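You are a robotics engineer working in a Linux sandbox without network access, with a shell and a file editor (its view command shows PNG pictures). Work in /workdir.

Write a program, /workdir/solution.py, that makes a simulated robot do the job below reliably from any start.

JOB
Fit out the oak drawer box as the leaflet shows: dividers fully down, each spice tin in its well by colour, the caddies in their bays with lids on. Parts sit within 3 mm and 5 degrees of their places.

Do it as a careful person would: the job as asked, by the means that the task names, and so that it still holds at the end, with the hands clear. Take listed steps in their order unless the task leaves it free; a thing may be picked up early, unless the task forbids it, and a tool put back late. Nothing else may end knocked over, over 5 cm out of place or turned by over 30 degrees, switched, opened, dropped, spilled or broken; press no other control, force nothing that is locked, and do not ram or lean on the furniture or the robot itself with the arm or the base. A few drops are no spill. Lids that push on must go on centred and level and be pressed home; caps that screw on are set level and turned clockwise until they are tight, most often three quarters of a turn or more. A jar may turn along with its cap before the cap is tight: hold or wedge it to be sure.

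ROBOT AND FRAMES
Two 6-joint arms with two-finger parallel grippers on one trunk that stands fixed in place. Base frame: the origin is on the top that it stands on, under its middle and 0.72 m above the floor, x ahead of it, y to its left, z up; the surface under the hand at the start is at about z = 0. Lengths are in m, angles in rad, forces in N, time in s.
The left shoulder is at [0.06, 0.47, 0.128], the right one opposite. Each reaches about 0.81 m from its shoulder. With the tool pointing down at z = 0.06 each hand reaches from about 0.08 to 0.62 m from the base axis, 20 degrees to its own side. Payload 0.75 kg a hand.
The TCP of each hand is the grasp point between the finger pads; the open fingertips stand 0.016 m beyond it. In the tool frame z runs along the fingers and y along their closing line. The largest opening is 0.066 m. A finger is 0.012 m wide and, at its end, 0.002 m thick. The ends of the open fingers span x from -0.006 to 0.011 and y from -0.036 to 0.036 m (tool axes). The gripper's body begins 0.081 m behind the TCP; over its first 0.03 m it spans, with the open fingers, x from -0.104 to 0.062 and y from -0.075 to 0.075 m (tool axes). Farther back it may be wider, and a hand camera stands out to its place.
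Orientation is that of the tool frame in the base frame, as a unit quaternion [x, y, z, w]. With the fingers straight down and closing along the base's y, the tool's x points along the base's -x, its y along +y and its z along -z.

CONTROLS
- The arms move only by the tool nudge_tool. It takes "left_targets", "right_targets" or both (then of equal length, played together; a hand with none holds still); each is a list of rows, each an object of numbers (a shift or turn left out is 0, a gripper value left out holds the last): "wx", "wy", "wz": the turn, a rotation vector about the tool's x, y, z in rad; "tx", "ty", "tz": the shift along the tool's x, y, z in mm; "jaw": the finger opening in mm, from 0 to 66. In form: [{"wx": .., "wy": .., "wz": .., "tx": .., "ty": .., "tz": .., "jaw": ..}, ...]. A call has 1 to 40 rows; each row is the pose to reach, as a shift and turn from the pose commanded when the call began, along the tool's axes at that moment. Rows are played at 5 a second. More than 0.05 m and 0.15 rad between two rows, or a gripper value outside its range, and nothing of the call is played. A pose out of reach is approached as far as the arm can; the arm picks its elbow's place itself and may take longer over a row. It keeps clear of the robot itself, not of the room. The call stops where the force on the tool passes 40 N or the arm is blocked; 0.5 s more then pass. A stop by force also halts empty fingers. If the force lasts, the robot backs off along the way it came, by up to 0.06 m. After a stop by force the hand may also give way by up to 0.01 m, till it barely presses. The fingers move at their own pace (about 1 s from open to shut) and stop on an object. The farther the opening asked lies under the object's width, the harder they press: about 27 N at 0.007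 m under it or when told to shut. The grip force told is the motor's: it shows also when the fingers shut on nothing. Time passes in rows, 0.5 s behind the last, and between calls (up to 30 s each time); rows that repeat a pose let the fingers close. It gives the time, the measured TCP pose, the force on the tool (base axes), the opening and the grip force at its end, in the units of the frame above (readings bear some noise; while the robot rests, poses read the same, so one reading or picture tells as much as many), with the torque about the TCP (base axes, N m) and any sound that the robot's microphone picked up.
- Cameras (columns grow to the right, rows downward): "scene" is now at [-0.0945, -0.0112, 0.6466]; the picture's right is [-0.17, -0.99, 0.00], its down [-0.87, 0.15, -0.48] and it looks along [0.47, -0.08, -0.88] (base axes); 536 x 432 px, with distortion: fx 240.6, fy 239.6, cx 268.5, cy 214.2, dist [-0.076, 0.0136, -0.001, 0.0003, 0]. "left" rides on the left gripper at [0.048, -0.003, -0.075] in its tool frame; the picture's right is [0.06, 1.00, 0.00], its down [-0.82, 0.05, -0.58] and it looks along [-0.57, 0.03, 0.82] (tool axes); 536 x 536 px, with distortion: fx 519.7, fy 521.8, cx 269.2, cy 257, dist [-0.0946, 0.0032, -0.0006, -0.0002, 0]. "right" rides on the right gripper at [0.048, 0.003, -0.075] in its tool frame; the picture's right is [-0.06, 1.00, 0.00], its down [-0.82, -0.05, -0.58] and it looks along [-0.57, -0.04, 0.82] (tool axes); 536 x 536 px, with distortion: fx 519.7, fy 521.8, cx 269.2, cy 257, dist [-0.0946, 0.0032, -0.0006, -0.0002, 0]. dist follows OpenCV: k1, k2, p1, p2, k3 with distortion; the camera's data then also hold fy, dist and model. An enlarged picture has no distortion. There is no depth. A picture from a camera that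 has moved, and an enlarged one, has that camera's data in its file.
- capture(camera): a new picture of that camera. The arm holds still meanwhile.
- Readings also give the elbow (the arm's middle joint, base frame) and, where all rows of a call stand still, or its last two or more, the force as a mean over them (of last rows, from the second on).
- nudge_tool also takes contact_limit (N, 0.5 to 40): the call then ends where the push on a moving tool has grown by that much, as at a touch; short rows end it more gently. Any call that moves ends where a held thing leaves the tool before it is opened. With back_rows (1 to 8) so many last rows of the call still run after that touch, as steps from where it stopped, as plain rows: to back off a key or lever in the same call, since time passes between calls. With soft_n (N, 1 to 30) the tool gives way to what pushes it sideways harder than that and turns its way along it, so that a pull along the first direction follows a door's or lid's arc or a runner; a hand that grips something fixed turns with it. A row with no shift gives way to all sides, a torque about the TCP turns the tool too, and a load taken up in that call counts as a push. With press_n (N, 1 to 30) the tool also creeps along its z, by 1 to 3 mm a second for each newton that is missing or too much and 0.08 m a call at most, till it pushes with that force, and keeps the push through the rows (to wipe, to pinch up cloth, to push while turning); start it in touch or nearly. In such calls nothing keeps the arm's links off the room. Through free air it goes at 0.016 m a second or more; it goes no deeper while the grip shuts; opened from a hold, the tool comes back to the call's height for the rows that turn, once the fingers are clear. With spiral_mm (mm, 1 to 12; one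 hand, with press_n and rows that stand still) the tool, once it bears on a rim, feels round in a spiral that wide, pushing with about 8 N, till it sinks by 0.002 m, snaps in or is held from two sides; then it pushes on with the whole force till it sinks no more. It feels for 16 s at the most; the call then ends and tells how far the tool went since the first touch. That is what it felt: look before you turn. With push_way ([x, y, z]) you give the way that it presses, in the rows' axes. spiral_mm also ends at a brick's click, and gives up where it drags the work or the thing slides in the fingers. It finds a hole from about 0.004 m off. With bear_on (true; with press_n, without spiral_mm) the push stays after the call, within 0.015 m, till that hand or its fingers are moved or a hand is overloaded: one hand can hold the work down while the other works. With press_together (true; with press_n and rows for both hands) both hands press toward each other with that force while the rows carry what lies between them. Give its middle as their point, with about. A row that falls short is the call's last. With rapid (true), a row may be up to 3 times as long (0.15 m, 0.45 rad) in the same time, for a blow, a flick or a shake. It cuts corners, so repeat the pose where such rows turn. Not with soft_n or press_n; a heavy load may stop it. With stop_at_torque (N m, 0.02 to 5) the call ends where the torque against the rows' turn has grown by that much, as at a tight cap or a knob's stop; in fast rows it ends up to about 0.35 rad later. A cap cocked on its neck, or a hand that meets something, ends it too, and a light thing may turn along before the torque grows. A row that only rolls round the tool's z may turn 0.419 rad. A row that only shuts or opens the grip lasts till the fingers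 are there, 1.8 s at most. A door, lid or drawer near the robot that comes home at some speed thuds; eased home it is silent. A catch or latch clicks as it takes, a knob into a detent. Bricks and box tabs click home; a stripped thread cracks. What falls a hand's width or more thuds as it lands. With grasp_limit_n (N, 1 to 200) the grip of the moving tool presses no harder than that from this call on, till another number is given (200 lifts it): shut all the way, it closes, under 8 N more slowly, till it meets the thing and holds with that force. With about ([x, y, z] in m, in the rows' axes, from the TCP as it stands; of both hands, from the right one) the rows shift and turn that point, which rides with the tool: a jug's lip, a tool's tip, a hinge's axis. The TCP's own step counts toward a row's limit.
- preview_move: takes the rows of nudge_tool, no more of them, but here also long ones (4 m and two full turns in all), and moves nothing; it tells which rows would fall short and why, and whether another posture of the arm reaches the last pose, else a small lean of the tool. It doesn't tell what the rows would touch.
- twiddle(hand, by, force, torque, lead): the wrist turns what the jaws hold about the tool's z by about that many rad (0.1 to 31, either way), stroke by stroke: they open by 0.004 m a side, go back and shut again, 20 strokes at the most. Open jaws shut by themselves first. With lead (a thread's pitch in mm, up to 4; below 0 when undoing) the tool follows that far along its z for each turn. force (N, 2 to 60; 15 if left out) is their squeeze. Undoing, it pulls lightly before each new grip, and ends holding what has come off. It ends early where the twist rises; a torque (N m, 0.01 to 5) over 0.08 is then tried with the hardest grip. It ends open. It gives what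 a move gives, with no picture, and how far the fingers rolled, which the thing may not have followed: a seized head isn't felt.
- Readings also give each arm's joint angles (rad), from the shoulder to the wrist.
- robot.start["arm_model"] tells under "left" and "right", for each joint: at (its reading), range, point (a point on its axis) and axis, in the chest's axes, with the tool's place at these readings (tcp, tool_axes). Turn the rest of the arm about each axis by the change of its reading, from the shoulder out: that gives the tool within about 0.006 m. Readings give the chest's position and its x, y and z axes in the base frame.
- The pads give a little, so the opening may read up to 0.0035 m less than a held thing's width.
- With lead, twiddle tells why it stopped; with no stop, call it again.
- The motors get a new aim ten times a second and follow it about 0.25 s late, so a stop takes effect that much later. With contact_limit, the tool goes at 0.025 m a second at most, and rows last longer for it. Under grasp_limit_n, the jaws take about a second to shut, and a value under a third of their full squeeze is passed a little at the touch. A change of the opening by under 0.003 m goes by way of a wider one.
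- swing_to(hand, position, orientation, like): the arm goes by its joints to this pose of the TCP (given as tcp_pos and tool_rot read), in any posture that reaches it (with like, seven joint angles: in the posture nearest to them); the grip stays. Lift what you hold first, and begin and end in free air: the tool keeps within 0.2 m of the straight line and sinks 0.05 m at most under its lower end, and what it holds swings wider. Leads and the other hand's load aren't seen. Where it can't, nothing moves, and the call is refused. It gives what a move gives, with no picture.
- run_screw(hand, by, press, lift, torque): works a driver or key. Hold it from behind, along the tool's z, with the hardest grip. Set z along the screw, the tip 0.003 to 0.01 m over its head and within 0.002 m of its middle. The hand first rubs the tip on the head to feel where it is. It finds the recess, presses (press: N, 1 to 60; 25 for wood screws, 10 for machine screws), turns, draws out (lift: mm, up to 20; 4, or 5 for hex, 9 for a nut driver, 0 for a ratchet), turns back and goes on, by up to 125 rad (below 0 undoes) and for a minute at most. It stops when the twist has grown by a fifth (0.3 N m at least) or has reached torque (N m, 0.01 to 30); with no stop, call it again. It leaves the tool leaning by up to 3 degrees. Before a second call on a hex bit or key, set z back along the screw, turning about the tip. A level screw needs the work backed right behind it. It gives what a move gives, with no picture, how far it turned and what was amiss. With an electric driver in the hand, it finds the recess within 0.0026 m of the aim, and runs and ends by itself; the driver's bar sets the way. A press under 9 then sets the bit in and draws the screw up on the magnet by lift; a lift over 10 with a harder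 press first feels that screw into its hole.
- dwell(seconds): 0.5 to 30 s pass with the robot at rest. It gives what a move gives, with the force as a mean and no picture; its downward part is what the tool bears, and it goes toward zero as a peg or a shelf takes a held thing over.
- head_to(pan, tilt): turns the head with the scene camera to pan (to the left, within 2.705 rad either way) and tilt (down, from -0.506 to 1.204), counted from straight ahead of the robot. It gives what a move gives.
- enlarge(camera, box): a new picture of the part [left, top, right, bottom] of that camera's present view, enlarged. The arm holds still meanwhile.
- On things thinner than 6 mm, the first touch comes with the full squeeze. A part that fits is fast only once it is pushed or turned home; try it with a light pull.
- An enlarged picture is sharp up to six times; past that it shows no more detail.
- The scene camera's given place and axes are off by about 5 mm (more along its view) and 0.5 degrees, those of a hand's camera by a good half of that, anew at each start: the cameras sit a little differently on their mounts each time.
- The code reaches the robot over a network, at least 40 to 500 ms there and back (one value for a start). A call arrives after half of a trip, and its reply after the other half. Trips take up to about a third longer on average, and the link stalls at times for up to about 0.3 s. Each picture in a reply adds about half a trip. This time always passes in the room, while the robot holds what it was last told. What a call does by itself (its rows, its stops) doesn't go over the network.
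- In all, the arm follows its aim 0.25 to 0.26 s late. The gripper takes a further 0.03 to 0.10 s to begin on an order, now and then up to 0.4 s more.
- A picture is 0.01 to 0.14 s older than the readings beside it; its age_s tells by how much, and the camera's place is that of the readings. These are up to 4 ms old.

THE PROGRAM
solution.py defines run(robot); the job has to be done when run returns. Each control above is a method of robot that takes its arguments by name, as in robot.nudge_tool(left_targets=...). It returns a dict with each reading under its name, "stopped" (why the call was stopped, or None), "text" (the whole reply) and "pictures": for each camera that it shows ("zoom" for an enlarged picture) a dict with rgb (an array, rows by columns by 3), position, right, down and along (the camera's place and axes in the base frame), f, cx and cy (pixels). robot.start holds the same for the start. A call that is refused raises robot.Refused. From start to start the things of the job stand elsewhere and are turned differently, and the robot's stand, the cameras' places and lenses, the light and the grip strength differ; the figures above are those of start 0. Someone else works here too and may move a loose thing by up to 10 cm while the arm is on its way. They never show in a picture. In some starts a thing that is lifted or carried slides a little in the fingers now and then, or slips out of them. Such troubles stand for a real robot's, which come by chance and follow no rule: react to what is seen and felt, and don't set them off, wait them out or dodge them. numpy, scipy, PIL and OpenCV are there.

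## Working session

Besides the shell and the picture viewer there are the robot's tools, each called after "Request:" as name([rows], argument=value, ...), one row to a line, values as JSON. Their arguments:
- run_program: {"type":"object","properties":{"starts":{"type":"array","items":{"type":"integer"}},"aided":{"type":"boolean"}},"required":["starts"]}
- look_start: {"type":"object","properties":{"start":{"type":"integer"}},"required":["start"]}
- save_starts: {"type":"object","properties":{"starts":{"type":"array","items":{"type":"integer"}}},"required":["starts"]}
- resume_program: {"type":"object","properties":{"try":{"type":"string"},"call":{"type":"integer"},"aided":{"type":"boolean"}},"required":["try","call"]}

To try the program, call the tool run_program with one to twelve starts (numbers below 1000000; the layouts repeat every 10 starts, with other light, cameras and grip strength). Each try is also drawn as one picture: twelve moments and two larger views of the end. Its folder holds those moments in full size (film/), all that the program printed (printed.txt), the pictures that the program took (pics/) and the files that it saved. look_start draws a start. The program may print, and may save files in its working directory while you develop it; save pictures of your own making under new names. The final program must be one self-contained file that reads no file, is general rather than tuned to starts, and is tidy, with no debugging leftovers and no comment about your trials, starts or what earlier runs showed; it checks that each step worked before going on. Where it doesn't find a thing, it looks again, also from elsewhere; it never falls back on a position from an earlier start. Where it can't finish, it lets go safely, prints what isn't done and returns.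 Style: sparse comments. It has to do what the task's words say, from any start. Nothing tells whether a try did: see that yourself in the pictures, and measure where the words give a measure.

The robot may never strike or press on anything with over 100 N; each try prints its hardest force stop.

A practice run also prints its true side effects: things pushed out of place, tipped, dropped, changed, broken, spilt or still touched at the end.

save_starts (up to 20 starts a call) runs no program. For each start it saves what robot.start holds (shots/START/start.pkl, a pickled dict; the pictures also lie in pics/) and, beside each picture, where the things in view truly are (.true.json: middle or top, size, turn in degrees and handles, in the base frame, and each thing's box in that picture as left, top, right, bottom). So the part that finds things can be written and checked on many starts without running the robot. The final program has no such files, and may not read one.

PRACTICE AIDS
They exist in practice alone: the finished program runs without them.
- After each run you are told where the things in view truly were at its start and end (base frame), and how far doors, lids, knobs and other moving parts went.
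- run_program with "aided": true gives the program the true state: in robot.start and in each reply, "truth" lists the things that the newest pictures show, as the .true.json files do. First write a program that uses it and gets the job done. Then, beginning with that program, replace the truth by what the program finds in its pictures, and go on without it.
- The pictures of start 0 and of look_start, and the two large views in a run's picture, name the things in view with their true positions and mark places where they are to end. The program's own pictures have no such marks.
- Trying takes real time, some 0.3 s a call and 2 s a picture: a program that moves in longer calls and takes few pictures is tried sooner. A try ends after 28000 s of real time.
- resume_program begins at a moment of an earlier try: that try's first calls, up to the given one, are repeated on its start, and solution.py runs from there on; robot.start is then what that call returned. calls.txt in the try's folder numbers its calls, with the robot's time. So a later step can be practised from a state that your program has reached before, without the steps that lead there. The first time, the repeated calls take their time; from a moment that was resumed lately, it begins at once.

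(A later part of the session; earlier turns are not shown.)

```bash
cd /workdir && cat src/e_arm.py
```

```text
# ---------------------------------------------------------------- the arms

DOWN = ry(math.pi)
OPEN = 66 * MM
JOINT_SIGNS = {"left": np.array([-1, 1, 1, -1, 1, -1]), "right": np.ones(6)}
JOINT_ERROR = np.array([0.015, 0.015, 0.015, 0.04, 0.04, 0.04])
BASE_ERROR = np.array([6, 5, 2]) * MM


class Trouble(Exception):
    """A step did not work."""


class Lost(Trouble):
    """The part is not where it was thought to be."""


class Dropped(Lost):
    """The part has left the fingers."""


def weight_torque(side, q):
    a, b, _, d, _ = links(side, q)
    masses = [(0.79, a, 0.21, 2), (0.73, b, 0.184, 3), (0.715, d, 0.1, 5)]
    axes = [(1, a, a[:3, 1]), (2, b, b[:3, 1]), (3, d, b[:3, 2]), (4, d, d[:3, 1])]
    torque = np.zeros(6)
    for kg, T, z, joints in masses:
        for j, pivot, axis in axes[:joints - 1]:
            arm = T[:3, 3] + z * T[:3, 2] - pivot[:3, 3]
            torque[j] += 9.81 * kg * (axis[0] * arm[1] - axis[1] * arm[0])
    return torque


def arm_solids(side, H, q, jaw):
    upper, fore = links(side, q)[:2]
    fingers = [(FINGERS[k], H @ shift(y=k * jaw / 2)) for k in (-1, 1)]
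    return fingers + [(PALM, H), (LENS, H), (FOREARM, fore), (UPPER_ARM, upper)]


def homeward(arm, H, distance):
    way = (SHOULDER[arm.name] - H[:3, 3])[:2]
    return shift(*way / np.linalg.norm(way) * distance) @ H


class Arm:
    """Moves one arm against its joints' friction and learns how its true pose differs from the readings."""

    def __init__(self, robot, side):
        self.robot, self.name = robot, side
        self.camera, self.wide = HAND_CAMERA[side], Picture(robot.start["pictures"][side], self)
        rng = np.random.default_rng(0)
        self.waves = rng.normal(size=(12, 6)) * [2.0, 2.0, 1.5, 1.0, 1.0, 1.0]
        self.squeeze = 15.0
        self.read(robot.start)
        self.error = np.zeros(self.error_model(self.q).shape[1])
        self.error_cov = np.eye(len(self.error))
        self.slack = np.zeros(6)
        self.shoulder_drag = np.zeros(3)
        self.command, self.jaw = forward(side, self.q), OPEN

    def read(self, reply):
        q = np.delete(reply[self.name + "_joint angles"], 2) * JOINT_SIGNS[self.name]
        finer = np.clip(reply[self.name + "_tcp_pos"] - forward(self.name, q)[:3, 3], -MM, MM)
        self.q = q + 0.7 * np.linalg.pinv(jacobian(self.name, q)[:3], 0.1) @ finer
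        self.width = reply[self.name + "_grip_width"]
        self.squeeze = max(self.squeeze, reply[self.name + "_grip_force"])

    def error_model(self, q):
        """How joint offsets, sag, a shifted base and a smooth remainder move the TCP."""
        J, phase = jacobian(self.name, q), self.waves @ q
        smooth = np.r_[np.cos(phase), np.sin(phase)] / math.sqrt(len(phase))
        return np.c_[J * JOINT_ERROR, np.eye(6)[:, :3] * BASE_ERROR,
                     (J * weight_torque(self.name, q))[:, 1:5] * [0.0015, 0.002, 0.008, 0.008],
                     np.kron(smooth, np.diag([MM] * 3 + [0.004] * 3))]

    def true_pose(self, q):
        return moved(forward(self.name, q), self.error_model(q) @ self.error + self.slack)

    def at(self, poses=()):
        return poses[self.name] if self.name in poses else self.true_pose(self.q)

    def spread(self):
        A = self.error_model(self.q)
        return A @ self.error_cov @ A.T + np.diag([0.5 * MM] * 3 + [0.002] * 3) ** 2

    def learn(self, H, cov):
        A, prior = self.error_model(self.q), self.spread()
        gain = self.error_cov @ A.T @ np.linalg.inv(prior)
        seen = gap(H, forward(self.name, self.q))
        self.error = self.error + gain @ (seen - A @ self.error)
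        self.error_cov = self.error_cov - gain @ (prior - cov) @ gain.T
        self.slack = seen - A @ self.error

    def rough_joints(self, H):
        q = inverse(self.name, shift(*-self.error[6:9] * BASE_ERROR) @ H)
        return None if q is None else q - self.error[:6] * JOINT_ERROR

    def joints(self, H):
        """The joint readings at which the TCP truly is at H, or None."""
        q = self.rough_joints(H)
        for _ in range(3):
            if q is not None:
                q = inverse(self.name, moved(H, -self.error_model(q) @ self.error - self.slack))
        return q if q is not None and (q > Q_LOW).all() and (q < Q_HIGH).all() else None

    def solids(self, poses=()):
        return arm_solids(self.name, self.at(poses), self.q, self.width)

    def picture(self, points=None):
        """A picture from the hand, enlarged if points are given. Its camera data refine the joint readings."""
        if points is None:
            picture = Picture(self.robot.capture(camera=self.name)["pictures"][self.name], self)
        else:
            picture = enlarged(self.robot, self.name, self.wide, apply(inv(self.at() @ self.camera), points))
        q = inverse(self.name, picture.cam @ inv(HAND_CAMERA[self.name]))
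        if q is not None and np.abs(q - self.q).max() < 0.03:
            self.q = q
        picture.cam = self.at() @ self.camera
        return picture

    def lead(self, q, way):
        """How far the command must lie from q for joints that arrive there going the given way."""
        g = weight_torque(self.name, q)
        friction = np.array([2.5, 10 + 1.3 * abs(g[1]), 5.5, 1.8, 3, 2.5])
        lead = 0.001 * (g * [0, 3.4, 1.9, 12, 8, 0] + way * friction)
        lead[1] += self.shoulder_drag[int(way[1])]
        return lead

    def call(self, control, command, **arguments):
        try:
            reply = getattr(self.robot, control)(**arguments)
        except self.robot.Refused as refusal:
            raise Trouble(str(refusal))
        self.read(reply)
        self.command = forward(self.name, self.q) if reply["stopped"] else command
        if reply["stopped"]:
            raise (Dropped if "left the tool" in reply["stopped"] else Trouble)(reply["stopped"].split(";")[0])
        reached = forward(self.name, self.q + self.lead(self.q, np.zeros(6)))
        if "out of reach" in reply["text"] and apart(reached, command)[0] > 3 * MM:
            self.command = reached
            if apart(reached, command)[0] > 12 * MM:
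                raise Trouble(f"the {self.name} arm fell short")

    def swing(self, T):
        like = np.insert(inverse(self.name, T) * JOINT_SIGNS[self.name], 2, 0).tolist()
        self.call("swing_to", T, hand=self.name, position=T[:3, 3].tolist(), orientation=to_quat(T), like=like)

    def play(self, poses, jaws):
        for first in range(0, len(poses), 40):
            rows = []
            for T, jaw in zip(poses[first:first + 40], jaws[first:]):
                D = inv(self.command) @ T
                values = np.r_[rotvec(D[:3, :3]), D[:3, 3] / MM, min(66.0, max(0.0, jaw / MM))].tolist()
                rows.append(dict(zip(("wx", "wy", "wz", "tx", "ty", "tz", "jaw"), values)))
            self.jaw = jaw
            self.call("nudge_tool", T, **{self.name + "_targets": rows})

    def grip(self, jaw, rows=5):
        self.play([self.command] * rows, [jaw] * rows)

    def follow(self, path, jaw=None, rest=2, anchor=False):
        """Takes the TCP through true poses, one a row, and then stops leaning on the friction.

        Rows are relative, so the command drifts; with anchor, the move ends on an absolute command.
        """
        aims, before, way = [], self.q, np.zeros(6)
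        for H in path:
            nearby = (self.joints(homeward(self, H, d)) for d in ((0,) if H is path[-1] else (0, 0.005, 0.012, 0.025)))
            q = next((q for q in nearby if q is not None), None)
            if q is None:
                raise Trouble(f"out of the {self.name} arm's reach")
            moves = np.abs(q - before) > 1e-3
            way, before = np.where(moves, np.sign(q - before), way), np.where(moves, q, before)
            aims.append(forward(self.name, q + self.lead(q, way)))
        at_ease = forward(self.name, q + self.lead(q, 0 * way))
        aims += aims[-1:] * rest + [at_ease] * (rest > 0)
        self.play(aims, [self.jaw if jaw is None else jaw] * len(aims))
        if anchor:
            self.swing(at_ease)
            self.shoulder_drag[int(way[1])] += 0.2 * abs(way[1]) * np.clip(q[1] - self.q[1], -0.006, 0.006)

    def settle(self, H, points, tolerance, tries=2):
        """Corrects the hand's pose, if possible without moving the stiff shoulder."""
        for _ in range(tries):
            miss = apply(self.at(), points) - apply(H, points)
            q = self.joints(H)
            if q is None or np.abs(miss * (1, 1, 0.6)).max() < tolerance:
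                break
            rise = (self.q[1] - q[1]) / np.linalg.solve(jacobian(self.name, q), np.eye(6)[2])[1]
            self.follow([shift(z=rise * (abs(rise) < 1.3 * tolerance)) @ H])
```

```bash
cd /workdir && cat src/f_world.py
```

```text
# ---------------------------------------------------------------- what is where

SNUG = -0.15 * MM
MAT = 2 * MM


def level(move, swivel, rise=0.0, tilt=0.0):
    return np.diag([move, move, rise, tilt, tilt, swivel]) ** 2


def corners(shape, T, margin=0.0):
    P = shape.edges(np.ones(3))[0]
    lo, hi = np.minimum(P.min(0), 0) - margin, P.max(0) + margin
    return apply(T, [(x, y, z) for z in (lo[2], hi[2]) for x in (lo[0], hi[0]) for y in (lo[1], hi[1])])


def pivoted(deviations, offset, axes):
    """Covariance of a pose that shifts along the axes and turns about a pivot, from which it lies at the offset."""
    x, y, z = offset
    A = np.kron(np.eye(2), axes)
    A[:3, 3:] = [[0, z, -y], [-z, 0, x], [y, -x, 0]] @ axes
    return A @ np.diag(np.square(deviations)) @ A.T


def tumbled(thing, scale=1.0):
    """Covariance of the pose of a thing that need not stand level."""
    T = thing.local
    deviations = np.array([3 * MM, 4 * MM, 3 * MM, 0.04, 0.15, 0.05]) * scale
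    return pivoted(deviations, T[:3, 3] - corners(thing.shape, T).mean(0), T[:3, :3])


def standing(_):
    return level(3 * MM, 0.07, 0.5 * MM)


def resting(shape, R):
    """The pose of a shape that is turned by R and lies on the worktop, centred on the origin."""
    P = corners(shape, R)
    return shift(*-P.mean(0)[:2], -P[:, 2].min()) @ R


def grounded(shape, T):
    """T, or the pose next to it in which the shape lies flat on the worktop."""
    axis = T[:3, np.abs(T[2, :3]).argmax()]
    lean = np.cross(axis * np.sign(axis[2]), (0, 0, 1))
    middle = corners(shape, T).mean(0)
    flat = shift(*middle[:2]) @ resting(shape, pose(R=rot(lean) @ T[:3, :3]))
    return flat if np.linalg.norm(lean) < 0.12 and middle[2] - corners(shape, flat).mean(0)[2] < 5 * MM else T


def about_middle(shape, R):
    middle = pose(corners(shape, np.eye(4)).mean(0))
    return middle @ R @ inv(middle)


def flips(kind):
    """The turns that hardly change a part's outline."""
    half = [turn(axis, math.pi) for axis in (1, 0, 2)]
    turns = {"caddy": [ry(a * DEG) for a in (90, 180, 270)], "tin": half[:1], "lid": [], "rack": []}.get(kind, half)
    return [about_middle(SHAPES[kind], R) for R in [np.eye(4)] + turns]


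def core(shape):
    """Points well inside a solid."""
    lo, hi = corners(shape, np.eye(4))[[0, -1]]
    P = np.random.default_rng(0).uniform(lo, hi, (8000, 3))
    return P[shape.distance(P) < -2 * MM][:400]


class Thing:
    """Its pose is kept relative to what carries it: nothing, the box or a hand."""

    def __init__(self, name, kind, colour):
        self.name, self.kind, self.colour, self.shape = name, kind, colour, SHAPES[kind]
        self.parent = self.local = self.grasp = None
        self.origin = self.host = self.seat = None
        self.spread = level(0.7 * MM, 0.01, 0.3 * MM)
        self.done, self.stops, self.troubles, self.failures = False, 0, 0, 0
        self.missed = []
        self.ways = []  # after a fall: each of its flips with the evidence for it

    def at(self, poses=()):
        T = poses[self.name] if self.name in poses else self.local
        return T if self.parent is None else self.parent.at(poses) @ T

    def place(self):
        """Where it belongs: at its seat in the box, the rack or a caddy."""
        return self.host.at() @ self.seat

    def put(self, T, parent=None):
        self.parent, self.local = parent, T if parent is None else inv(parent.at()) @ T


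class World:
    def __init__(self, robot):
        self.robot = robot
        self.arms = [Arm(robot, side) for side in SHOULDER]
        self.box, self.stand = Thing("box", "box", "oak"), Thing("stand", "stand", "oak")
        self.dividers = [Thing(name, name.split()[0], "brown" if "dark" in name else "oak") for name in STAND_SLOTS]
        self.rack = Thing("rack", "rack", "brown")
        self.tins = [Thing(colour + " tin", "tin", colour) for colour in TIN_COLOURS]
        self.caddies = [Thing(f"caddy {i}", "caddy", "oak") for i in (1, 2, 3)]
        self.lids = [Thing(f"lid {i}", "lid", "brown") for i in (1, 2, 3)]
        self.parts = self.dividers + [self.rack] + self.tins + self.caddies + self.lids
        self.fixtures = [(POLE, np.eye(4))] + [(ARM_BASE, shift(*p[:2])) for p in SHOULDER.values()]
        self.head = self.head_fix = self.tint = self.before = None
        self.refuted = []

    def things(self):
        known = [t for t in [self.box, self.stand] + self.parts if t.local is not None]
        return [t for t in known if t.parent is not self.box or self.box in known]

    def held(self, arm):
        return next((t for t in self.parts if t.parent is arm), None)

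    def other(self, arm):
        return self.arms[1 - self.arms.index(arm)]

    def snapshot(self):
        picture = Picture(self.robot.capture(camera="scene")["pictures"]["scene"])
        picture.cam = self.head_fix @ picture.cam
        return picture

    def zoom(self, points):
        """An enlarged scene picture that shows the points."""
        picture = enlarged(self.robot, "scene", self.head, apply(inv(self.head.cam), points))
        picture.cam = self.head_fix @ picture.cam
        self.tint = picture.tint = picture.tint if self.tint is None else self.tint
        return picture

    def layout(self, picture):
        """Lays out everything that the picture may show."""
        carrier, rest = picture.carrier, {arm.name: arm.at() for arm in self.arms}
        back = inv(rest[carrier.name] @ carrier.camera if carrier else picture.cam)
        near = []
        for thing in self.things():
            uv = picture.project(apply(back, corners(thing.shape, thing.at(rest), 0.02)))
            if (uv.max(0) > 0).all() and (uv.min(0) < (picture.width, picture.height)).all():
                near.append(thing)

        def lay_out(poses):
            poses = {**rest, **poses}
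            back = inv(poses[carrier.name] @ carrier.camera if carrier else poses.get("head", picture.cam))
            out = [(t.name if t.name in poses or t is self.box or t.done else None, t.shape, back @ t.at(poses), SNUG)
                   for t in near]
            for arm in self.arms:
                for i, (shape, T) in enumerate(arm.solids(poses)[:2 if arm is carrier else 6]):
                    out.append((None, shape, back @ T, MM if i < 2 else 3 * MM))
            return out + [(None, shape, back @ T, 0.0) for shape, T in self.fixtures[1:]]

        return picture, lay_out

    def fit(self, views, spreads, effort=1):
        """Fits the poses of the things and arms that have a spread; changes nothing yet."""
        unknowns = {x.name: Unknown(x.at() if x in self.arms else x.local, s) for x, s in spreads.items()}
        fit = Fit(unknowns, [self.layout(view) for view in views])
        return fit if unknowns and fit.solve(effort) else None

    def accept(self, fit):
        for thing in self.things():
            thing.local = fit.poses.get(thing.name, thing.local)
        for arm in self.arms:
            if arm.name in fit.poses:
                arm.learn(fit.poses[arm.name], fit.cov[arm.name])

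    def neighbours(self, thing, T):
        loose = [t for t in self.parts if t.parent is None and t.local is not None and t is not thing]
        return sorted(loose, key=lambda t: apart(t.at(), T)[0])[:3]

    def surroundings(self, thing, T, views):
        """Spreads of what else has to be fitted to place a thing near T from these views."""
        return {**{v.carrier: v.carrier.spread() for v in views if v.carrier},
                **{t: t.spread for t in self.neighbours(thing, T)}}

    def best_pose(self, thing, views, seeds, spread, effort=1):
        """Moves the thing to the best fit that begins at any of the seeds; tells its quality."""
        best = 0.0, thing.local
        for thing.local in seeds:
            fit = self.fit(views, {thing: spread(thing)}, effort)
            if fit:
                count = fit.support(thing.name)[0]
                quality = (fit.quality(thing.name) * count + 20) / (count + 100)
                best = max(best, (quality, fit.poses[thing.name]), key=lambda x: x[0])
        thing.local = best[1]
        return best[0]

    def overview(self):
        self.tint = None
        return [Overhead(self.zoom([(x, y, z) for x in (-0.03, 0.66) for y in ys for z in (0, 0.07)]))
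                for ys in ((-0.3, 0.3), (0.14, 0.68), (-0.78, -0.18))]

    def guesses(self, maps, group, colour, step, count, change=None):
        """Likely poses where the picture has changed, or else beside the known things."""
        taken = [corners(t.shape, t.at(), 0.008) for t in self.things()]
        yaws = np.arange(0, 180, step) * DEG
        found, best = [], []
        for m in maps:
            found += m.candidates(group, colour, yaws, count, 0.6 + change.at(m.plane(0.02)) if change else m.outside(taken))
        for _, T in sorted(found, key=lambda x: -x[0]):
            if all(apart(T, B)[0] > 0.012 or apart(T, B)[1] > 0.3 for B, _ in best):
                best.append((T, best_map(maps, T).picture))
        return best[:count]

    def rate(self, thing, T, picture, spread=standing):
        """Fits a thing near the guess T and tells how well edges and colour bear that out."""
        thing.put(T)
        fit = self.fit([picture], {thing: spread(thing)})
        thing.local = None
        if fit is None:
            return 0.0, T
        T = fit.poses[thing.name]
        tone = colour_match(picture, thing.shape, T, thing.colour)
        return fit.quality(thing.name) * min(1.0, tone / 0.35) * self.trust(thing, T), T

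    def trust(self, thing, T):
        return 0.9 ** sum(kind == thing.kind and apart(T, B)[0] < 5 * MM for kind, B in self.refuted)

    def find_box(self, maps):
        box, rated, before = self.box, [], self.box.local
        box.local = None
        for T, picture in self.guesses(maps[:1], [(box.shape, shift(z=MAT))], "oak", 2.5, 3):
            turns = [T @ rz(k * math.pi / 2) @ shift(z=MAT) for k in range(4)]
            front = [(x * MM, 139 * MM, 74 * MM) for x in range(-140, 141, 10)]
            greens = [sample(picture.log, picture.project(apply(inv(picture.cam) @ B, front))) for B in turns]
            T = turns[int(np.argmax([(g[:, 1] - g[:, 0]).mean() for g in greens]))]
            box.put(T)
            fit = self.fit([picture], {box: level(10 * MM, 0.04, 6 * MM, 0.01)}, 3)
            if fit:
                rated.append((fit.support(box.name)[1], fit.poses[box.name]))
        T = max(rated, key=lambda x: x[0], default=(0, box.local))[1]
        box.put(shift(*T[:2, 3], MAT) @ rz(yaw_of(T)))
        picture = self.zoom(corners(box.shape, box.local, 0.01))
        fit = Fit({"head": Unknown(picture.cam, level(0, 0, 8 * MM, 0.01)), "box": Unknown(box.local, level(6 * MM, 0.01))},
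                  [self.layout(picture)])
        if not fit.solve(4) or fit.support("box")[1] < 0.5:
            box.local = before
            raise Trouble("the drawer box was not found")
        self.accept(fit)
        self.correct_head(fit.poses["head"] @ inv(picture.cam), maps)

    def correct_head(self, change, maps):
        self.head_fix = change @ self.head_fix
        for picture in [self.head] + [m.picture for m in maps]:
            picture.cam = change @ picture.cam
        maps[:] = [Overhead(m.picture) for m in maps]

    def find_stand(self, maps):
        slots = {t: shift(STAND_SLOTS[t.name] * MM, 0, 6 * MM) for t in self.dividers}
        slots[self.stand] = np.eye(4)
        rated = []
        for guess, picture in self.guesses(maps[:1], [(t.shape, slots[t]) for t in self.dividers], "oak", 3, 6):
            back = inv(picture.cam)
            fit = Fit({"all": Unknown(guess, level(6 * MM, 0.03))},
                      [(picture, lambda p: [("all", t.shape, back @ p["all"] @ T, SNUG) for t, T in slots.items()])])
            if fit.solve(1):
                for T in (fit.poses["all"], fit.poses["all"] @ rz(math.pi)):
                    tones = [colour_match(picture, t.shape, T @ slots[t], t.colour) for t in self.dividers]
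                    rated.append((fit.support()[1] + 0.5 * min(tones), T))
        score, T = max(rated, key=lambda x: x[0], default=(0, None))
        if score < 0.55:
            raise Trouble("the dividers were not found")
        for thing, slot in slots.items():
            thing.put(T @ slot)

    def find_loose(self, maps, things):
        """Finds like things that stand upright on the worktop."""
        first = things[0]
        step = {"tin": 180, "rack": 4}.get(first.kind, 7.5)
        guesses = self.guesses(maps, [(first.shape, np.eye(4))], first.colour, step, 4 * len(things) + (step < 180) * 6)
        rated = sorted((self.rate(first, T, picture) for T, picture in guesses), key=lambda x: -x[0])
        missing = list(things)
        for score, T in rated:
            if missing and all(t.local is None or apart(T, t.local)[0] > 0.05 for t in things):
                if not maps[0].picture.carrier:
                    score, T = self.rate(first, T, self.zoom(corners(first.shape, T, 0.025)))
                if score > 0.42:
                    missing.pop().put(T)

    def find_missing(self, maps):
        for things in [[t] for t in self.tins] + [[self.rack], self.caddies, self.lids]:
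            missing = [t for t in things if t.local is None]
            if missing:
                self.find_loose(maps, missing)

    def survey(self):
        self.robot.head_to(pan=-0.08, tilt=1.02)
        self.head_fix = np.eye(4)
        self.head = self.before = self.snapshot()
        maps = self.overview()
        self.find_box(maps)
        self.find_stand(maps)
        self.find_missing(maps)

    def glance(self, thing, picture):
        """Whether a picture shows the thing where it is thought to be."""
        fit = self.fit([picture], {thing: level(1.5 * MM, 0.02)}, 0)
        if fit is None or fit.support(thing.name)[0] < 10:
            return True
        return fit.quality(thing.name) > 0.35 and colour_match(picture, thing.shape, thing.at(), thing.colour) > 0.25

    def views(self, area):
        """Pictures of an area from the scene camera and from each hand that faces it."""
        facing = [arm for arm in self.arms
                  if arm.wide.inside(arm.wide.project(apply(inv(arm.at() @ arm.camera), area.mean(0))))]
        return [self.zoom(area)] + [arm.picture(area) for arm in facing]

    def overlap(self, thing, T):
        """The share of a thing at T that would be inside others."""
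        P = apply(T, core(thing.shape))
        solids = [(t.shape, t.at()) for t in self.things() if t is not thing] + self.fixtures
        return np.any([shape.distance(apply(inv(S), P)) < 0 for shape, S in solids], 0).mean()

    def landed(self, thing, T):
        """The lowest pose with room for the thing on the scene camera's line of sight to T."""
        sight = self.head.cam[:3, 3] - corners(thing.shape, T).mean(0)
        poses = (pose(sight / sight[2] * z * MM) @ T for z in range(0, 76, 3))
        return next((B for B in poses if self.overlap(thing, B) < 0.015), T)

    def explain_away(self, picture):
        """Lets the edges of the known things count for little."""
        solids = [item[1:] for item in self.layout(picture)[1]({})]
        for shape, T, _ in solids:
            for u, v in visible_edges(picture, shape, T, solids, 2)[1] if shape in SHAPES.values() else ():
                cv2.circle(picture.weight, (round(u), round(v)), 2, 0.35, -1)
        return picture

    def evidence(self, thing, picture, poses):
        """How strongly the picture's edges speak for a fitted pose."""
        items = self.layout(picture)[1](poses)
        for T in (T for name, _, T, _ in items if name == thing.name):
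            _, uv, tangent, _ = visible_edges(picture, CLOSE_UP[thing.kind], T, [item[1:] for item in items], 2)
            if len(uv):
                _, miss, plain = edge_table(picture, uv, tangent, 4)
                return (plain[:, 5] / (1 + (miss[:, 5] / 1.8) ** 2) - 0.3).sum()
        return 0.0

    def tell_way_up(self, thing, views):
        """Weighs a fallen thing's flips against each other and takes the likeliest."""
        T, fitted = thing.local, []
        for way in thing.ways:
            thing.local = T @ way[0]
            fit = self.fit(views, {thing: tumbled(thing, 0.4), **self.surroundings(thing, thing.at(), views)}, 2)
            fitted.append(fit.poses[thing.name] if fit else thing.local)
            way[1] += sum(self.evidence(thing, view, fit.poses) for view in views if fit)
        best = int(np.argmax([votes for _, votes in thing.ways]))
        thing.local = fitted[best]
        thing.put(grounded(thing.shape, thing.at()), thing.parent)
        thing.ways = [[inv(thing.ways[best][0]) @ F, votes] for F, votes in thing.ways[best:] + thing.ways[:best]]

    def fallen_guesses(self, thing, last, maps, change):
        shape = thing.shape
        maps = [Overhead(self.explain_away(m.picture)) for m in maps]
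        rolls = {"tin": (0, 90), "caddy": (0, 45, 90, 270), "lid": (0,), "rack": (0,)}.get(thing.kind, range(0, 180, 30))
        seeds = [shift(z=min(0.0, z * MM - last[2, 3])) @ last for z in (6, 21, 32, 50, 62)]
        for R in [ry(a * DEG) for a in rolls] + [rx(90 * DEG), rx(-90 * DEG)] * (thing.kind == "caddy"):
            rest, step = resting(shape, R), 3 if thing in self.dividers + [self.rack] else 9
            seeds += [self.landed(thing, T @ rest) for T, _ in self.guesses(maps, [(shape, rest)], thing.colour, step, 4, change)]
        rated = [self.rate(thing, T, best_map(maps, T).picture, tumbled) for T in seeds]
        rated = [(score + 0.2 * change.at(apply(T, core(shape))).mean(), T) for score, T in rated if self.overlap(thing, T) < 0.1]
        best = [T for _, T in sorted(rated, key=lambda x: -x[0])]
        return best[:1] + [thing.origin] * (thing.origin is not None) + best[1:8]

    def inspect(self, thing, seeds, change):
        """Looks closely at guesses that lie near each other; gives the best score and its pose."""
        thing.local = None
        views = self.views(corners(thing.shape, seeds[0], 0.04))
        fit = self.fit(views, self.surroundings(thing, seeds[0], views), 2)
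        if fit and fit.support()[1] > 0.55:
            self.accept(fit)
        views = [self.explain_away(view) for view in views]

        def scored(seed):
            score = self.best_pose(thing, views, [seed @ F for F in flips(thing.kind)], tumbled, 3)
            T = thing.local
            score *= min(1.0, colour_match(views[0], thing.shape, T, thing.colour) / 0.2) * self.trust(thing, T)
            back = thing.origin is not None and apart(T, thing.origin)[0] < 8 * MM
            score += 0.15 * max(back, change.at(apply(T, core(thing.shape))).mean()) - 0.03 * (np.abs(T[2, :3]).max() < 0.99)
            return score * (self.overlap(thing, T) < 0.1), T

        best = max(map(scored, seeds), key=lambda x: x[0])
        rolled = [best[1] @ about_middle(thing.shape, ry(a * DEG)) for a in (-50, -25, 25, 50) if 0.4 < best[0] < 0.6]
        return max([best, *map(scored, rolled)], key=lambda x: x[0])

    def find_fallen(self, thing, last, maps):
        """Finds a thing that may lie any way up, also on others."""
        change = Change(self.before, self.snapshot())
        groups = {}
        for T in self.fallen_guesses(thing, last, maps, change):
            middle = tuple(corners(thing.shape, T).mean(0))
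            groups.setdefault(next((m for m in groups if math.dist(m, middle) < 0.045), middle), []).append(T)
        found = [self.inspect(thing, seeds, change) for seeds in list(groups.values())[:4]]
        thing.local = max(found + [(0.42, None)], key=lambda x: x[0])[1]

    def refresh(self, lost=None):
        """Looks over the worktop and finds again whatever has moved, above all the lost thing."""
        gone = {lost: lost.at()} if lost else {}
        if lost:
            lost.parent = lost.local = None
        maps = self.overview()
        fit = self.fit([self.zoom(corners(self.box.shape, self.box.local, 0.01))], {self.box: level(3 * MM, 0.02)}, 2)
        if fit and fit.quality("box") > 0.45:
            self.accept(fit)
        else:
            self.find_box(maps)
        for thing in self.things():
            loose = thing in self.parts and thing.parent is None and thing not in self.dividers
            if loose and not self.glance(thing, best_map(maps, thing.at()).picture):
                gone[thing], thing.local = thing.local, None
        self.find_missing(maps)
        for thing, last in gone.items():
            if thing.local is None:
                self.find_fallen(thing, last, maps)
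            if thing.local is not None and (thing is lost or thing.local[2, 2] < 0.95):
                self.after_fall(thing, last)

    def after_fall(self, thing, last):
        """Settles which way up a thing has come to lie; the less it would have had to turn, the likelier."""
        axes = [1, 2] if thing in self.dividers else [2]
        thing.ways = [[F, 2.5 * np.sum(((thing.local @ F) * last)[:3, axes])] for F in flips(thing.kind)]
        self.tell_way_up(thing, self.views(corners(thing.shape, thing.local, 0.02)))
        if np.abs(apply(inv(self.box.at()), thing.local[:3, 3])[:2]).max() < 0.14:
            thing.put(thing.local, self.box)
```

```bash
cd /workdir && cat src/g_plan.py
```

```text
# ---------------------------------------------------------------- choosing grips

CRUISE = 0.105
PAD_X = 2.5 * MM

# first and last are (arm, grasp) and goal is (host, seat); without a goal the part only changes grip.
Plan = namedtuple("Plan", "cost first meeting last goal stop")


def block_points(shape, step=14 * MM):
    out = []
    for lo, hi in shape.blocks:
        axes = [np.linspace(a, b, 1 + math.ceil((b - a) / step)) for a, b in zip(lo, hi)]
        P = np.stack(np.meshgrid(*axes), -1).reshape(-1, 3)
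        out.append(P[((P == lo) | (P == hi)).any(1)])
    return np.concatenate(out)


def finger_points():
    """Rim of the finger on the +y side, with its pad, from the tip to the root."""
    profile = np.array([(0, -3, 9, 0, 2), (14, -7, 11.5, 0, 8), (51, -20, 18.3, 5, 25.3), (63, -24, 31, 6, 27),
                        (90, -18, 18, 7, 27)])
    out = []
    for h in (0, 3, 6, 9, 12, 16, 20, 25, 31, 37, 44, 51, 63, 76, 90):
        x0, x1, y0, y1 = [np.interp(h, profile[:, 0], column) for column in profile.T[1:]]
        out += [(x, y, TIP / MM - h) for x in np.linspace(x0, x1, 3 + (h > 18) * 2) for y in (y0, y1)]
    return np.array(out) * MM


FINGER_POINTS = finger_points()
BODY_POINTS = np.r_[block_points(PALM), block_points(LENS)]
FOREARM_POINTS = block_points(FOREARM, 30 * MM)


def hand_points(jaw):
    one = FINGER_POINTS + (0, jaw / 2, 0)
    return np.r_[one, one * (1, -1, 1), BODY_POINTS]


def clearance(points, H, solids):
    """Room between points of the hand and the solids, less an allowance that grows away from the fingertips."""
    P = apply(H, points)
    room = P[:, 2]
    for shape, T in solids:
        room = np.minimum(room, shape.distance(apply(inv(T), P)))
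    return float((room - 0.05 * (TIP - points[:, 2])).min())


class Grasp:
    """The fingertips lie at `tip` (mm, part's frame), or `deeper` than that; at yaw 0 they close along the part's y."""

    def __init__(self, tip, yaw, pitch, width, cost, deeper=0):
        self.T = pose(np.array(tip) * MM) @ rz(yaw * DEG) @ DOWN @ ry(pitch * DEG) @ shift(-PAD_X, 0, deeper * MM - TIP)
        self.width, self.cost = width * MM, cost + (pitch / 35) ** 2
        self.wide, self.loose = min(OPEN, self.width + 22 * MM), self.width + 5 * MM

    def turned(self, F):
        """The same grip on another side of the part."""
        other = copy.copy(self)
        other.T = F @ self.T
        return other

    def holds(self, arm):
        return -4.2 * MM < arm.width - self.width < 5 * MM

    def palm(self):
        return self.T[:3, 3] - 0.09 * self.T[:3, 2]

    def from_above(self, T):
        return T[2, :3] @ self.T[:3, 2] < -0.5


ACROSS, ALONG = (90, -90), (0, 180)


def grasps(kind):
    leans = (0, -10, 10, -20, 20, -30, 30)
    if kind in ("dark", "twin", "cross"):
        places = {"twin": (0, -12, 12, -56, 56, -70, 70, -82, 82)}.get(kind, (0, -12, -28, -46, 46, -64, 64, -82, 82, -100, 100))
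        return [Grasp((0, y, 15), a, p, 8, (y / 60) ** 2) for y in places for a in ACROSS for p in leans]
    if kind == "rack":
        return [Grasp((0, 0, 6), a, p, 52, 0) for a in ALONG for p in leans[:5]]
    if kind == "tin":
        return [Grasp((0, 0, z), a, p, 40, (z - 38) / 10)
                for z in (38, 42, 46) for a in range(0, 360, 15) for p in leans[:5]]
    if kind == "lid":
        return [Grasp(np.r_[6 * math.sin(p * DEG) * rz(a * DEG)[:2, 0], 13.5 + abs(p) / 12], a, p, 14, 0)
                for a in range(0, 360, 15) for p in leans]
    leans += (-40, 40)
    return ([Grasp((0, y, 43), a, p, 56, abs(y) / 60) for y in (0, -20, 20) for a in ACROSS for p in leans]
            + [Grasp((x, y, 43), a, p, 5, 0.3 + abs(y) / 40)
               for x in (-25.5, 25.5) for y in (0, -15, 15) for a in ACROSS for p in leans]
            + [Grasp((x, y, 43), a, p, 5, 0.6 + abs(x) / 40)
               for x in (0, -8, 8) for y in (-41.5, 41.5) for a in ALONG for p in leans])


def rescue_grasps(kind):
    """Grips for a part that has fallen over: slanting ones to stand it up, and others to shift it as it lies."""
    slants, quarter = (-55, -45, -35, 35, 45, 55), about_middle(SHAPES[kind], ry(90 * DEG))
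    if kind == "caddy":
        outer = [Grasp((0, y, 40), a, p, 55, 1 + abs(y) / 60) for y in (0, -22, 22) for a in ACROSS for p in (0, -20, 20, -45, 45)]
        return ([Grasp((x, y, 42), a, p, 5, 0.6) for x in (-10, 10) for y in (-41.5, 41.5) for a in ALONG for p in slants]
                + [g.turned(F) for g in outer for F in flips(kind)])
    if kind == "tin":
        out = [Grasp((0, 0, 40), a, p, 40, 0, 7) for a in ACROSS + ALONG for p in slants]
        out += [Grasp((0, 0, 30), a, p, 40, 1, 7).turned(quarter) for a in ALONG for p in (0, -20, 20)]
    elif kind in ("dark", "twin", "cross"):
        out = [Grasp((0, y, z), a, p, 40, abs(y) / 15 + z / 20).turned(quarter)
               for y in (0, -14) for z in (17.3, 12) for a in ACROSS for p in (0, -10, 10)]
        for g in out:
            g.wide = 50 * MM
    else:
        out = []
    return [g.turned(F) for g in out for F in flips(kind)[:2]]


def upright(T):
    return T[2, 2] > 0.9


def before_grip(T, g, height):
    """Where the hand comes from: from above, or along its fingers if the part is not upright."""
    H = T @ g.T
    return raised(H, height) if upright(T) else H @ shift(z=height / H[2, 2])


def alike(kind):
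    """The turns that leave a part looking the same."""
    step = {"tin": 15, "rack": 180, "caddy": 180, "lid": 180}.get(kind, 360)
    return [rz(a * DEG) for a in range(0, 360, step)]


def raised(T, height):
    return shift(z=height) @ T


def strain(arm, H):
    """How awkward a pose is for the arm; infinite where it is not safely within reach."""
    q = arm.rough_joints(H)
    if q is None or (q < Q_LOW + (0.1, 0.1, 0.2, 0.3, 0.4, 0.15)).any() or (q > Q_HIGH - (0.1, 0.1, 0.2, 0.3, 0.06, 0.15)).any():
        return math.inf
    return 2 * max(0.0, 1.0 - q[2]) ** 2 + 0.02 * q[5] ** 2 + 2 * max(0.0, 0.8 - q[4]) ** 2


def crowding(room, wanted):
    return math.inf if room < 0.3 * MM else 2 * max(0.0, 1 - room / wanted) ** 2


class Planner:
    """Picks hands and grips for one part, with a hand-over or a stop on the way where one grip cannot do it all."""

    def __init__(self, world, thing):
        self.world, self.thing = world, thing
        usable = [g for g in grasps(thing.kind) + (rescue_grasps(thing.kind) if thing.ways else [])
                  if clearance(hand_points(g.wide), raised(g.T, 1), [(thing.shape, shift(z=1))]) > 1.5 * MM]
        self.holds = [(arm, g) for arm in world.arms for g in usable]
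        self.solids = [(t.shape, t.at()) for t in world.things() if t is not thing] + world.fixtures
        self.solids.append((HANDLE, world.box.at()))
        self.side_limit = max(0.7, max(abs(t.at()[1, 3]) for t in world.things()) + 0.08)
        self.known = {}

    def room(self, H, jaw):
        key = (H.round(4) + 0.0).tobytes(), jaw
            near = [(s, T) for s, T in self.solids if s.distance(apply(inv(T), H[None, :3, 3]))[0] < 0.17]
            points = hand_points(jaw)
            self.known[key] = min(clearance(points, H, near), self.side_limit - np.abs(apply(H, points)[:, 1]).max())

    def hidden(self, T, holds):
        """The share of the part's outline that the hands hide from the scene camera."""
        shape, back = self.thing.shape, inv(self.world.head.cam)
        P = apply(back @ T, shape.edges(inv(back @ T)[:3, 3])[0][::9])
        P = P[unhidden(P, [(shape, back @ T, SNUG)])]
        solids = [(s, back @ S, 2 * MM) for arm, g in holds
                  for s, S in arm_solids(arm.name, T @ g.T, arm.rough_joints(T @ g.T), g.width)]
        return 1 - unhidden(P, solids).mean()

    @staticmethod
    def reach(arm, T, g):
        if not g.from_above(T):
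            return math.inf
        poses = [T @ g.T, raised(T @ g.T, CRUISE - T[2, 3])] + ([] if upright(T) else [before_grip(T, g, 0.075)])
        return max(strain(arm, H) for H in poses)

    def picking(self, arm, g, T, shut=False):
        cost = self.reach(arm, T, g)
        if cost < math.inf:
            upper, fore, _, _, H = links(arm.name, arm.rough_joints(T @ g.T))
            own = min(clearance(BODY_POINTS, H, [(UPPER_ARM, upper)] + self.world.fixtures) - 8 * MM,
                      POLE.distance(apply(fore, FOREARM_POINTS)).min() - 25 * MM)
            base = KEEP_OUT.distance(apply(shift(*-SHOULDER[arm.name][:2]) @ H, hand_points(OPEN))).min()
            cost += 4 * crowding(base + 6 * MM, 22 * MM)
            cost += crowding(self.room(T @ g.T, 0.0 if shut else g.wide), 8 * MM) + crowding(own, 25 * MM)
            if not upright(T):
                cost += max(crowding(self.room(before_grip(T, g, height), g.wide), 5 * MM) for height in (0.02, 0.045))
        return cost

    @staticmethod
    def overhang(arm, g):
        """Grows steeply as the part's weight gets the leverage to turn it in the fingers."""
        return (abs(apply(g.T, (PAD_X, 0, TIP))[1]) / (2.7 * MM * arm.squeeze)) ** 8

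    def placing(self, arm, g, goals):
        best = math.inf, None
        for goal in goals:
            T = goal[0].at() @ goal[1]
            key = arm.name, ((T @ g.T).round(4) + 0.0).tobytes()
                cost = 2 * self.reach(arm, T, g)
                if cost < math.inf:
                    cost += crowding(self.room(T @ g.T, g.loose), 4 * MM)
                if cost < math.inf:
                    cost += 1.5 * self.hidden(raised(T, 0.04), [(arm, g)])
                self.known[key] = cost
            if self.known[key] < best[0]:
                best = self.known[key], goal
        return best[0] + self.overhang(arm, g), best[1]

    def still_fits(self, arm):
        """Whether the part can reach its place as it now lies in the fingers."""
        H = self.thing.place() @ self.thing.grasp.T
        return self.room(H, self.thing.grasp.loose) > -1.5 * MM and arm.joints(raised(H, -6 * MM)) is not None

    def pressing(self):
        """A hand and its pose with shut fingertips on the higher end of a divider."""
        T = self.thing.at()
        y = 80 * np.clip(T[2, 1] / 0.01, -1, 1)
        options = [(arm, Grasp((0, y, 40), a, p, 0, 0)) for arm in self.world.arms for a in range(0, 360, 30)
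                   for p in (0, -15, 15, -30)]
        cost, arm, g = min(((self.picking(arm, g, T, True) + g.cost, arm, g) for arm, g in options), key=lambda x: x[0])
        if cost == math.inf:
            raise Trouble("no way to press it")
        return arm, T @ g.T

    def meeting(self, giver, g, taker, h):
        """The part's pose for passing it from one hand to the other, with its cost."""
        def hand(T, grasp):
            return arm_solids("left", T @ grasp.T, np.zeros(6), grasp.wide)[:4]

        high = shift(z=1)
        for a, b in ((g, h), (h, g)):
            if any(clearance(hand_points(a.wide), high @ a.T @ shift(z=-d), hand(high, b)) < 18 * MM for d in (0, 0.05)):
                return math.inf, None
        between = -g.T[:3, 2] - h.T[:3, 2]
        roll = ry(-math.atan2(between[0], between[2]))
        spots = [shift(x, y, CRUISE) @ rz(a * DEG) @ roll for x in (0.24, 0.3, 0.36) for y in (-0.05, 0, 0.05)
                 for a in range(0, 360, 20)]
        best = math.inf, None
        for cost, T in sorted(((sum(strain(arm, T @ grasp.T @ shift(z=-0.05)) + strain(arm, T @ grasp.T)
                                    for arm, grasp in ((giver, g), (taker, h))) / 2, T) for T in spots), key=lambda x: x[0]):
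            if cost >= best[0]:
                break
            for (arm, a), (second, b) in (((giver, g), (taker, h)), ((taker, h), (giver, g))):
                solids = arm_solids(second.name, T @ b.T, second.rough_joints(T @ b.T), b.wide) + self.world.fixtures
                H = T @ a.T @ shift(z=-0.05)
                fore = links(arm.name, arm.rough_joints(T @ a.T))[1]
                room = min([clearance(BODY_POINTS, homeward(arm, H, d), solids) for d in (0.03, 0.07, 0.12)]
                           + [s.distance(apply(inv(S) @ fore, FOREARM_POINTS)).min() for s, S in solids])
                cost += crowding(room - 15 * MM, 20 * MM) + 0.1 * strain(arm, homeward(arm, H, 0.12))
            cost += self.hidden(T, [(giver, g), (taker, h)])
            if cost < best[0]:
                best = cost, T
        return best

    def by_hand_over(self, picks, places, limit):
        palms = {hold: hold[1].palm().tolist() for hold in [*picks, *places]}
        pairs = sorted(((2 + c + 0.25 * a[1].cost + d + b[1].cost, a, b) for a, c in picks.items()
                        for b, (d, _) in places.items() if a[0] is not b[0] and math.dist(palms[a], palms[b]) > 0.14),
                       key=lambda x: x[0])
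        found = []
        for cost, a, b in pairs[:1500]:
            if cost >= limit or len(found) == 4:
                break
            extra, T = self.meeting(*a, *b)
            if T is not None:
                found.append(Plan(cost + extra, a, T, b, places[b][1], None))
                limit = min(limit, cost + extra)
        return found

    def free_spots(self):
        """Level places with room for the part: those most evenly within both arms' reach, and its old place."""
        thing, box = self.thing, self.world.box.at()
        P = np.array([(x, y, 0.005) for x in np.arange(0.06, 0.53, 0.02) for y in np.arange(-0.22, 0.23, 0.02)])
        P = sorted(P, key=lambda p: math.hypot(p[0] - 0.06, abs(p[1]) + 0.47))
        held = thing.parent in self.world.arms
        lay = thing.origin if held else thing.at()
        if not upright(lay):
            old = corners(thing.shape, lay).mean(0)
            P = [(old[0] + x, old[1] + y, 0.005) for x, y in ((0, 0), (-0.06, 0), (0, 0.06), (0, -0.06))] + P
        P = np.array(P)
        room = np.min([s.distance(apply(inv(T), P)) for s, T in self.solids], 0)
        radius = np.linalg.norm(corners(thing.shape, np.eye(4))[0, :2])
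        spots = []
        for p in P[room > radius + 0.018]:
            if len(spots) < (8 if upright(lay) else 11) and all(np.linalg.norm(p[:2] - T[:2, 3]) > 0.05 for T in spots):
                spots.append(shift(*p[:2]))
        spots = [(0.0, T @ rz(a * DEG)) for T in spots for a in range(0, 360, 30)]
        if not upright(lay):
            sides = [resting(thing.shape, turn(axis, a * DEG)) for axis in (1, 0)[:1 + (thing.kind == "caddy")] for a in ACROSS]
            spots += [(8.0, T @ side) for _, T in spots for side in sides]
        elif held:
            outline = apply(lay, thing.shape.edges(np.ones(3))[0][::5])
            if all(s.distance(apply(inv(T), outline)).min() > 4 * MM for s, T in self.solids):
                spots += [(0.0, lay @ S) for S in alike(thing.kind)]
        if thing.kind == "caddy":
            spots += [(1.5, box @ shift(BAYS[1][0, 3], y, 48 * MM) @ rz(a * DEG)) for y in (-0.03, -0.065) for a in ACROSS]
        return spots

    def by_stop(self, picks, places):
        """Plans that set the part down where it can next be gripped for its place, or for standing it up."""
        placers = {hold: cost for hold, (cost, _) in places.items() if cost < math.inf}
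        righters = {hold: 0.0 for hold in self.holds if hold[1].from_above(np.eye(4))}
        outer = {hold: cost for hold, cost in picks.items() if hold[1].width > 0.03}
        ranked = [sorted(((c + h[1].cost, h) for h, c in costs.items()), key=lambda x: x[0])
                  for costs in (picks, placers, outer, righters)]
        found = []
        for cost, T in self.free_spots():
            chosen = []
            for options in ranked[:2] if upright(T) else ranked[2:]:
                if cost < min([math.inf] + [p.cost - 2 for p in found]):
                    options = [x for x in options if x[1][1].from_above(T)][:60]
                    options = sorted(options, key=lambda x: x[0] + self.reach(x[1][0], T, x[1][1]))[:4]
                    c, hold = min(((c + self.picking(*h, T), h) for c, h in options), key=lambda x: x[0], default=(math.inf, None))
                    cost += 0.8 * c
                    chosen.append(hold)
            if len(chosen) == 2:
                found.append(Plan(2 + cost, chosen[0], None, chosen[0], None, T))
        return found

    def plan(self, goals):
        thing = self.thing
        goals = [(host, seat @ S) for host, seat in goals for S in alike(thing.kind)]
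        if thing.parent in self.world.arms:
            picks = {(thing.parent, thing.grasp): 0.0}
        else:
            T = thing.at()
            picks = {(arm, g): self.picking(arm, g, T) + self.overhang(arm, g)
                     + 1.5 * sum(np.less(apart(T @ g.T, H), (0.012, 0.2)).all() for H in thing.missed) for arm, g in self.holds}
        picks = {hold: cost for hold, cost in picks.items() if cost < math.inf}
        places = {hold: self.placing(*hold, goals) for hold in picks}
        spent = 30 * (thing.failures >= 2)
        plans = [Plan(picks[h] + h[1].cost + cost + spent, h, None, h, goal, None) for h, (cost, goal) in places.items()]
        direct = min([math.inf] + [p.cost for p in plans])
        if direct > (20 if thing.stops or thing.parent else 4.5):
            places = {hold: self.placing(*hold, goals) for hold in self.holds}
            if thing in self.world.dividers:
                places = {hold: place if place[0] < math.inf else (12 + self.overhang(*hold), None)
                          for hold, place in places.items() if hold[1].from_above(np.eye(4))}
                plans += self.by_hand_over(picks, places, direct)
            else:
                plans += self.by_stop(picks, places)
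        best = min(plans, key=lambda p: p.cost, default=None)
        if best is None or best.cost == math.inf:
            raise Trouble("no way to grip it")
        return best
```

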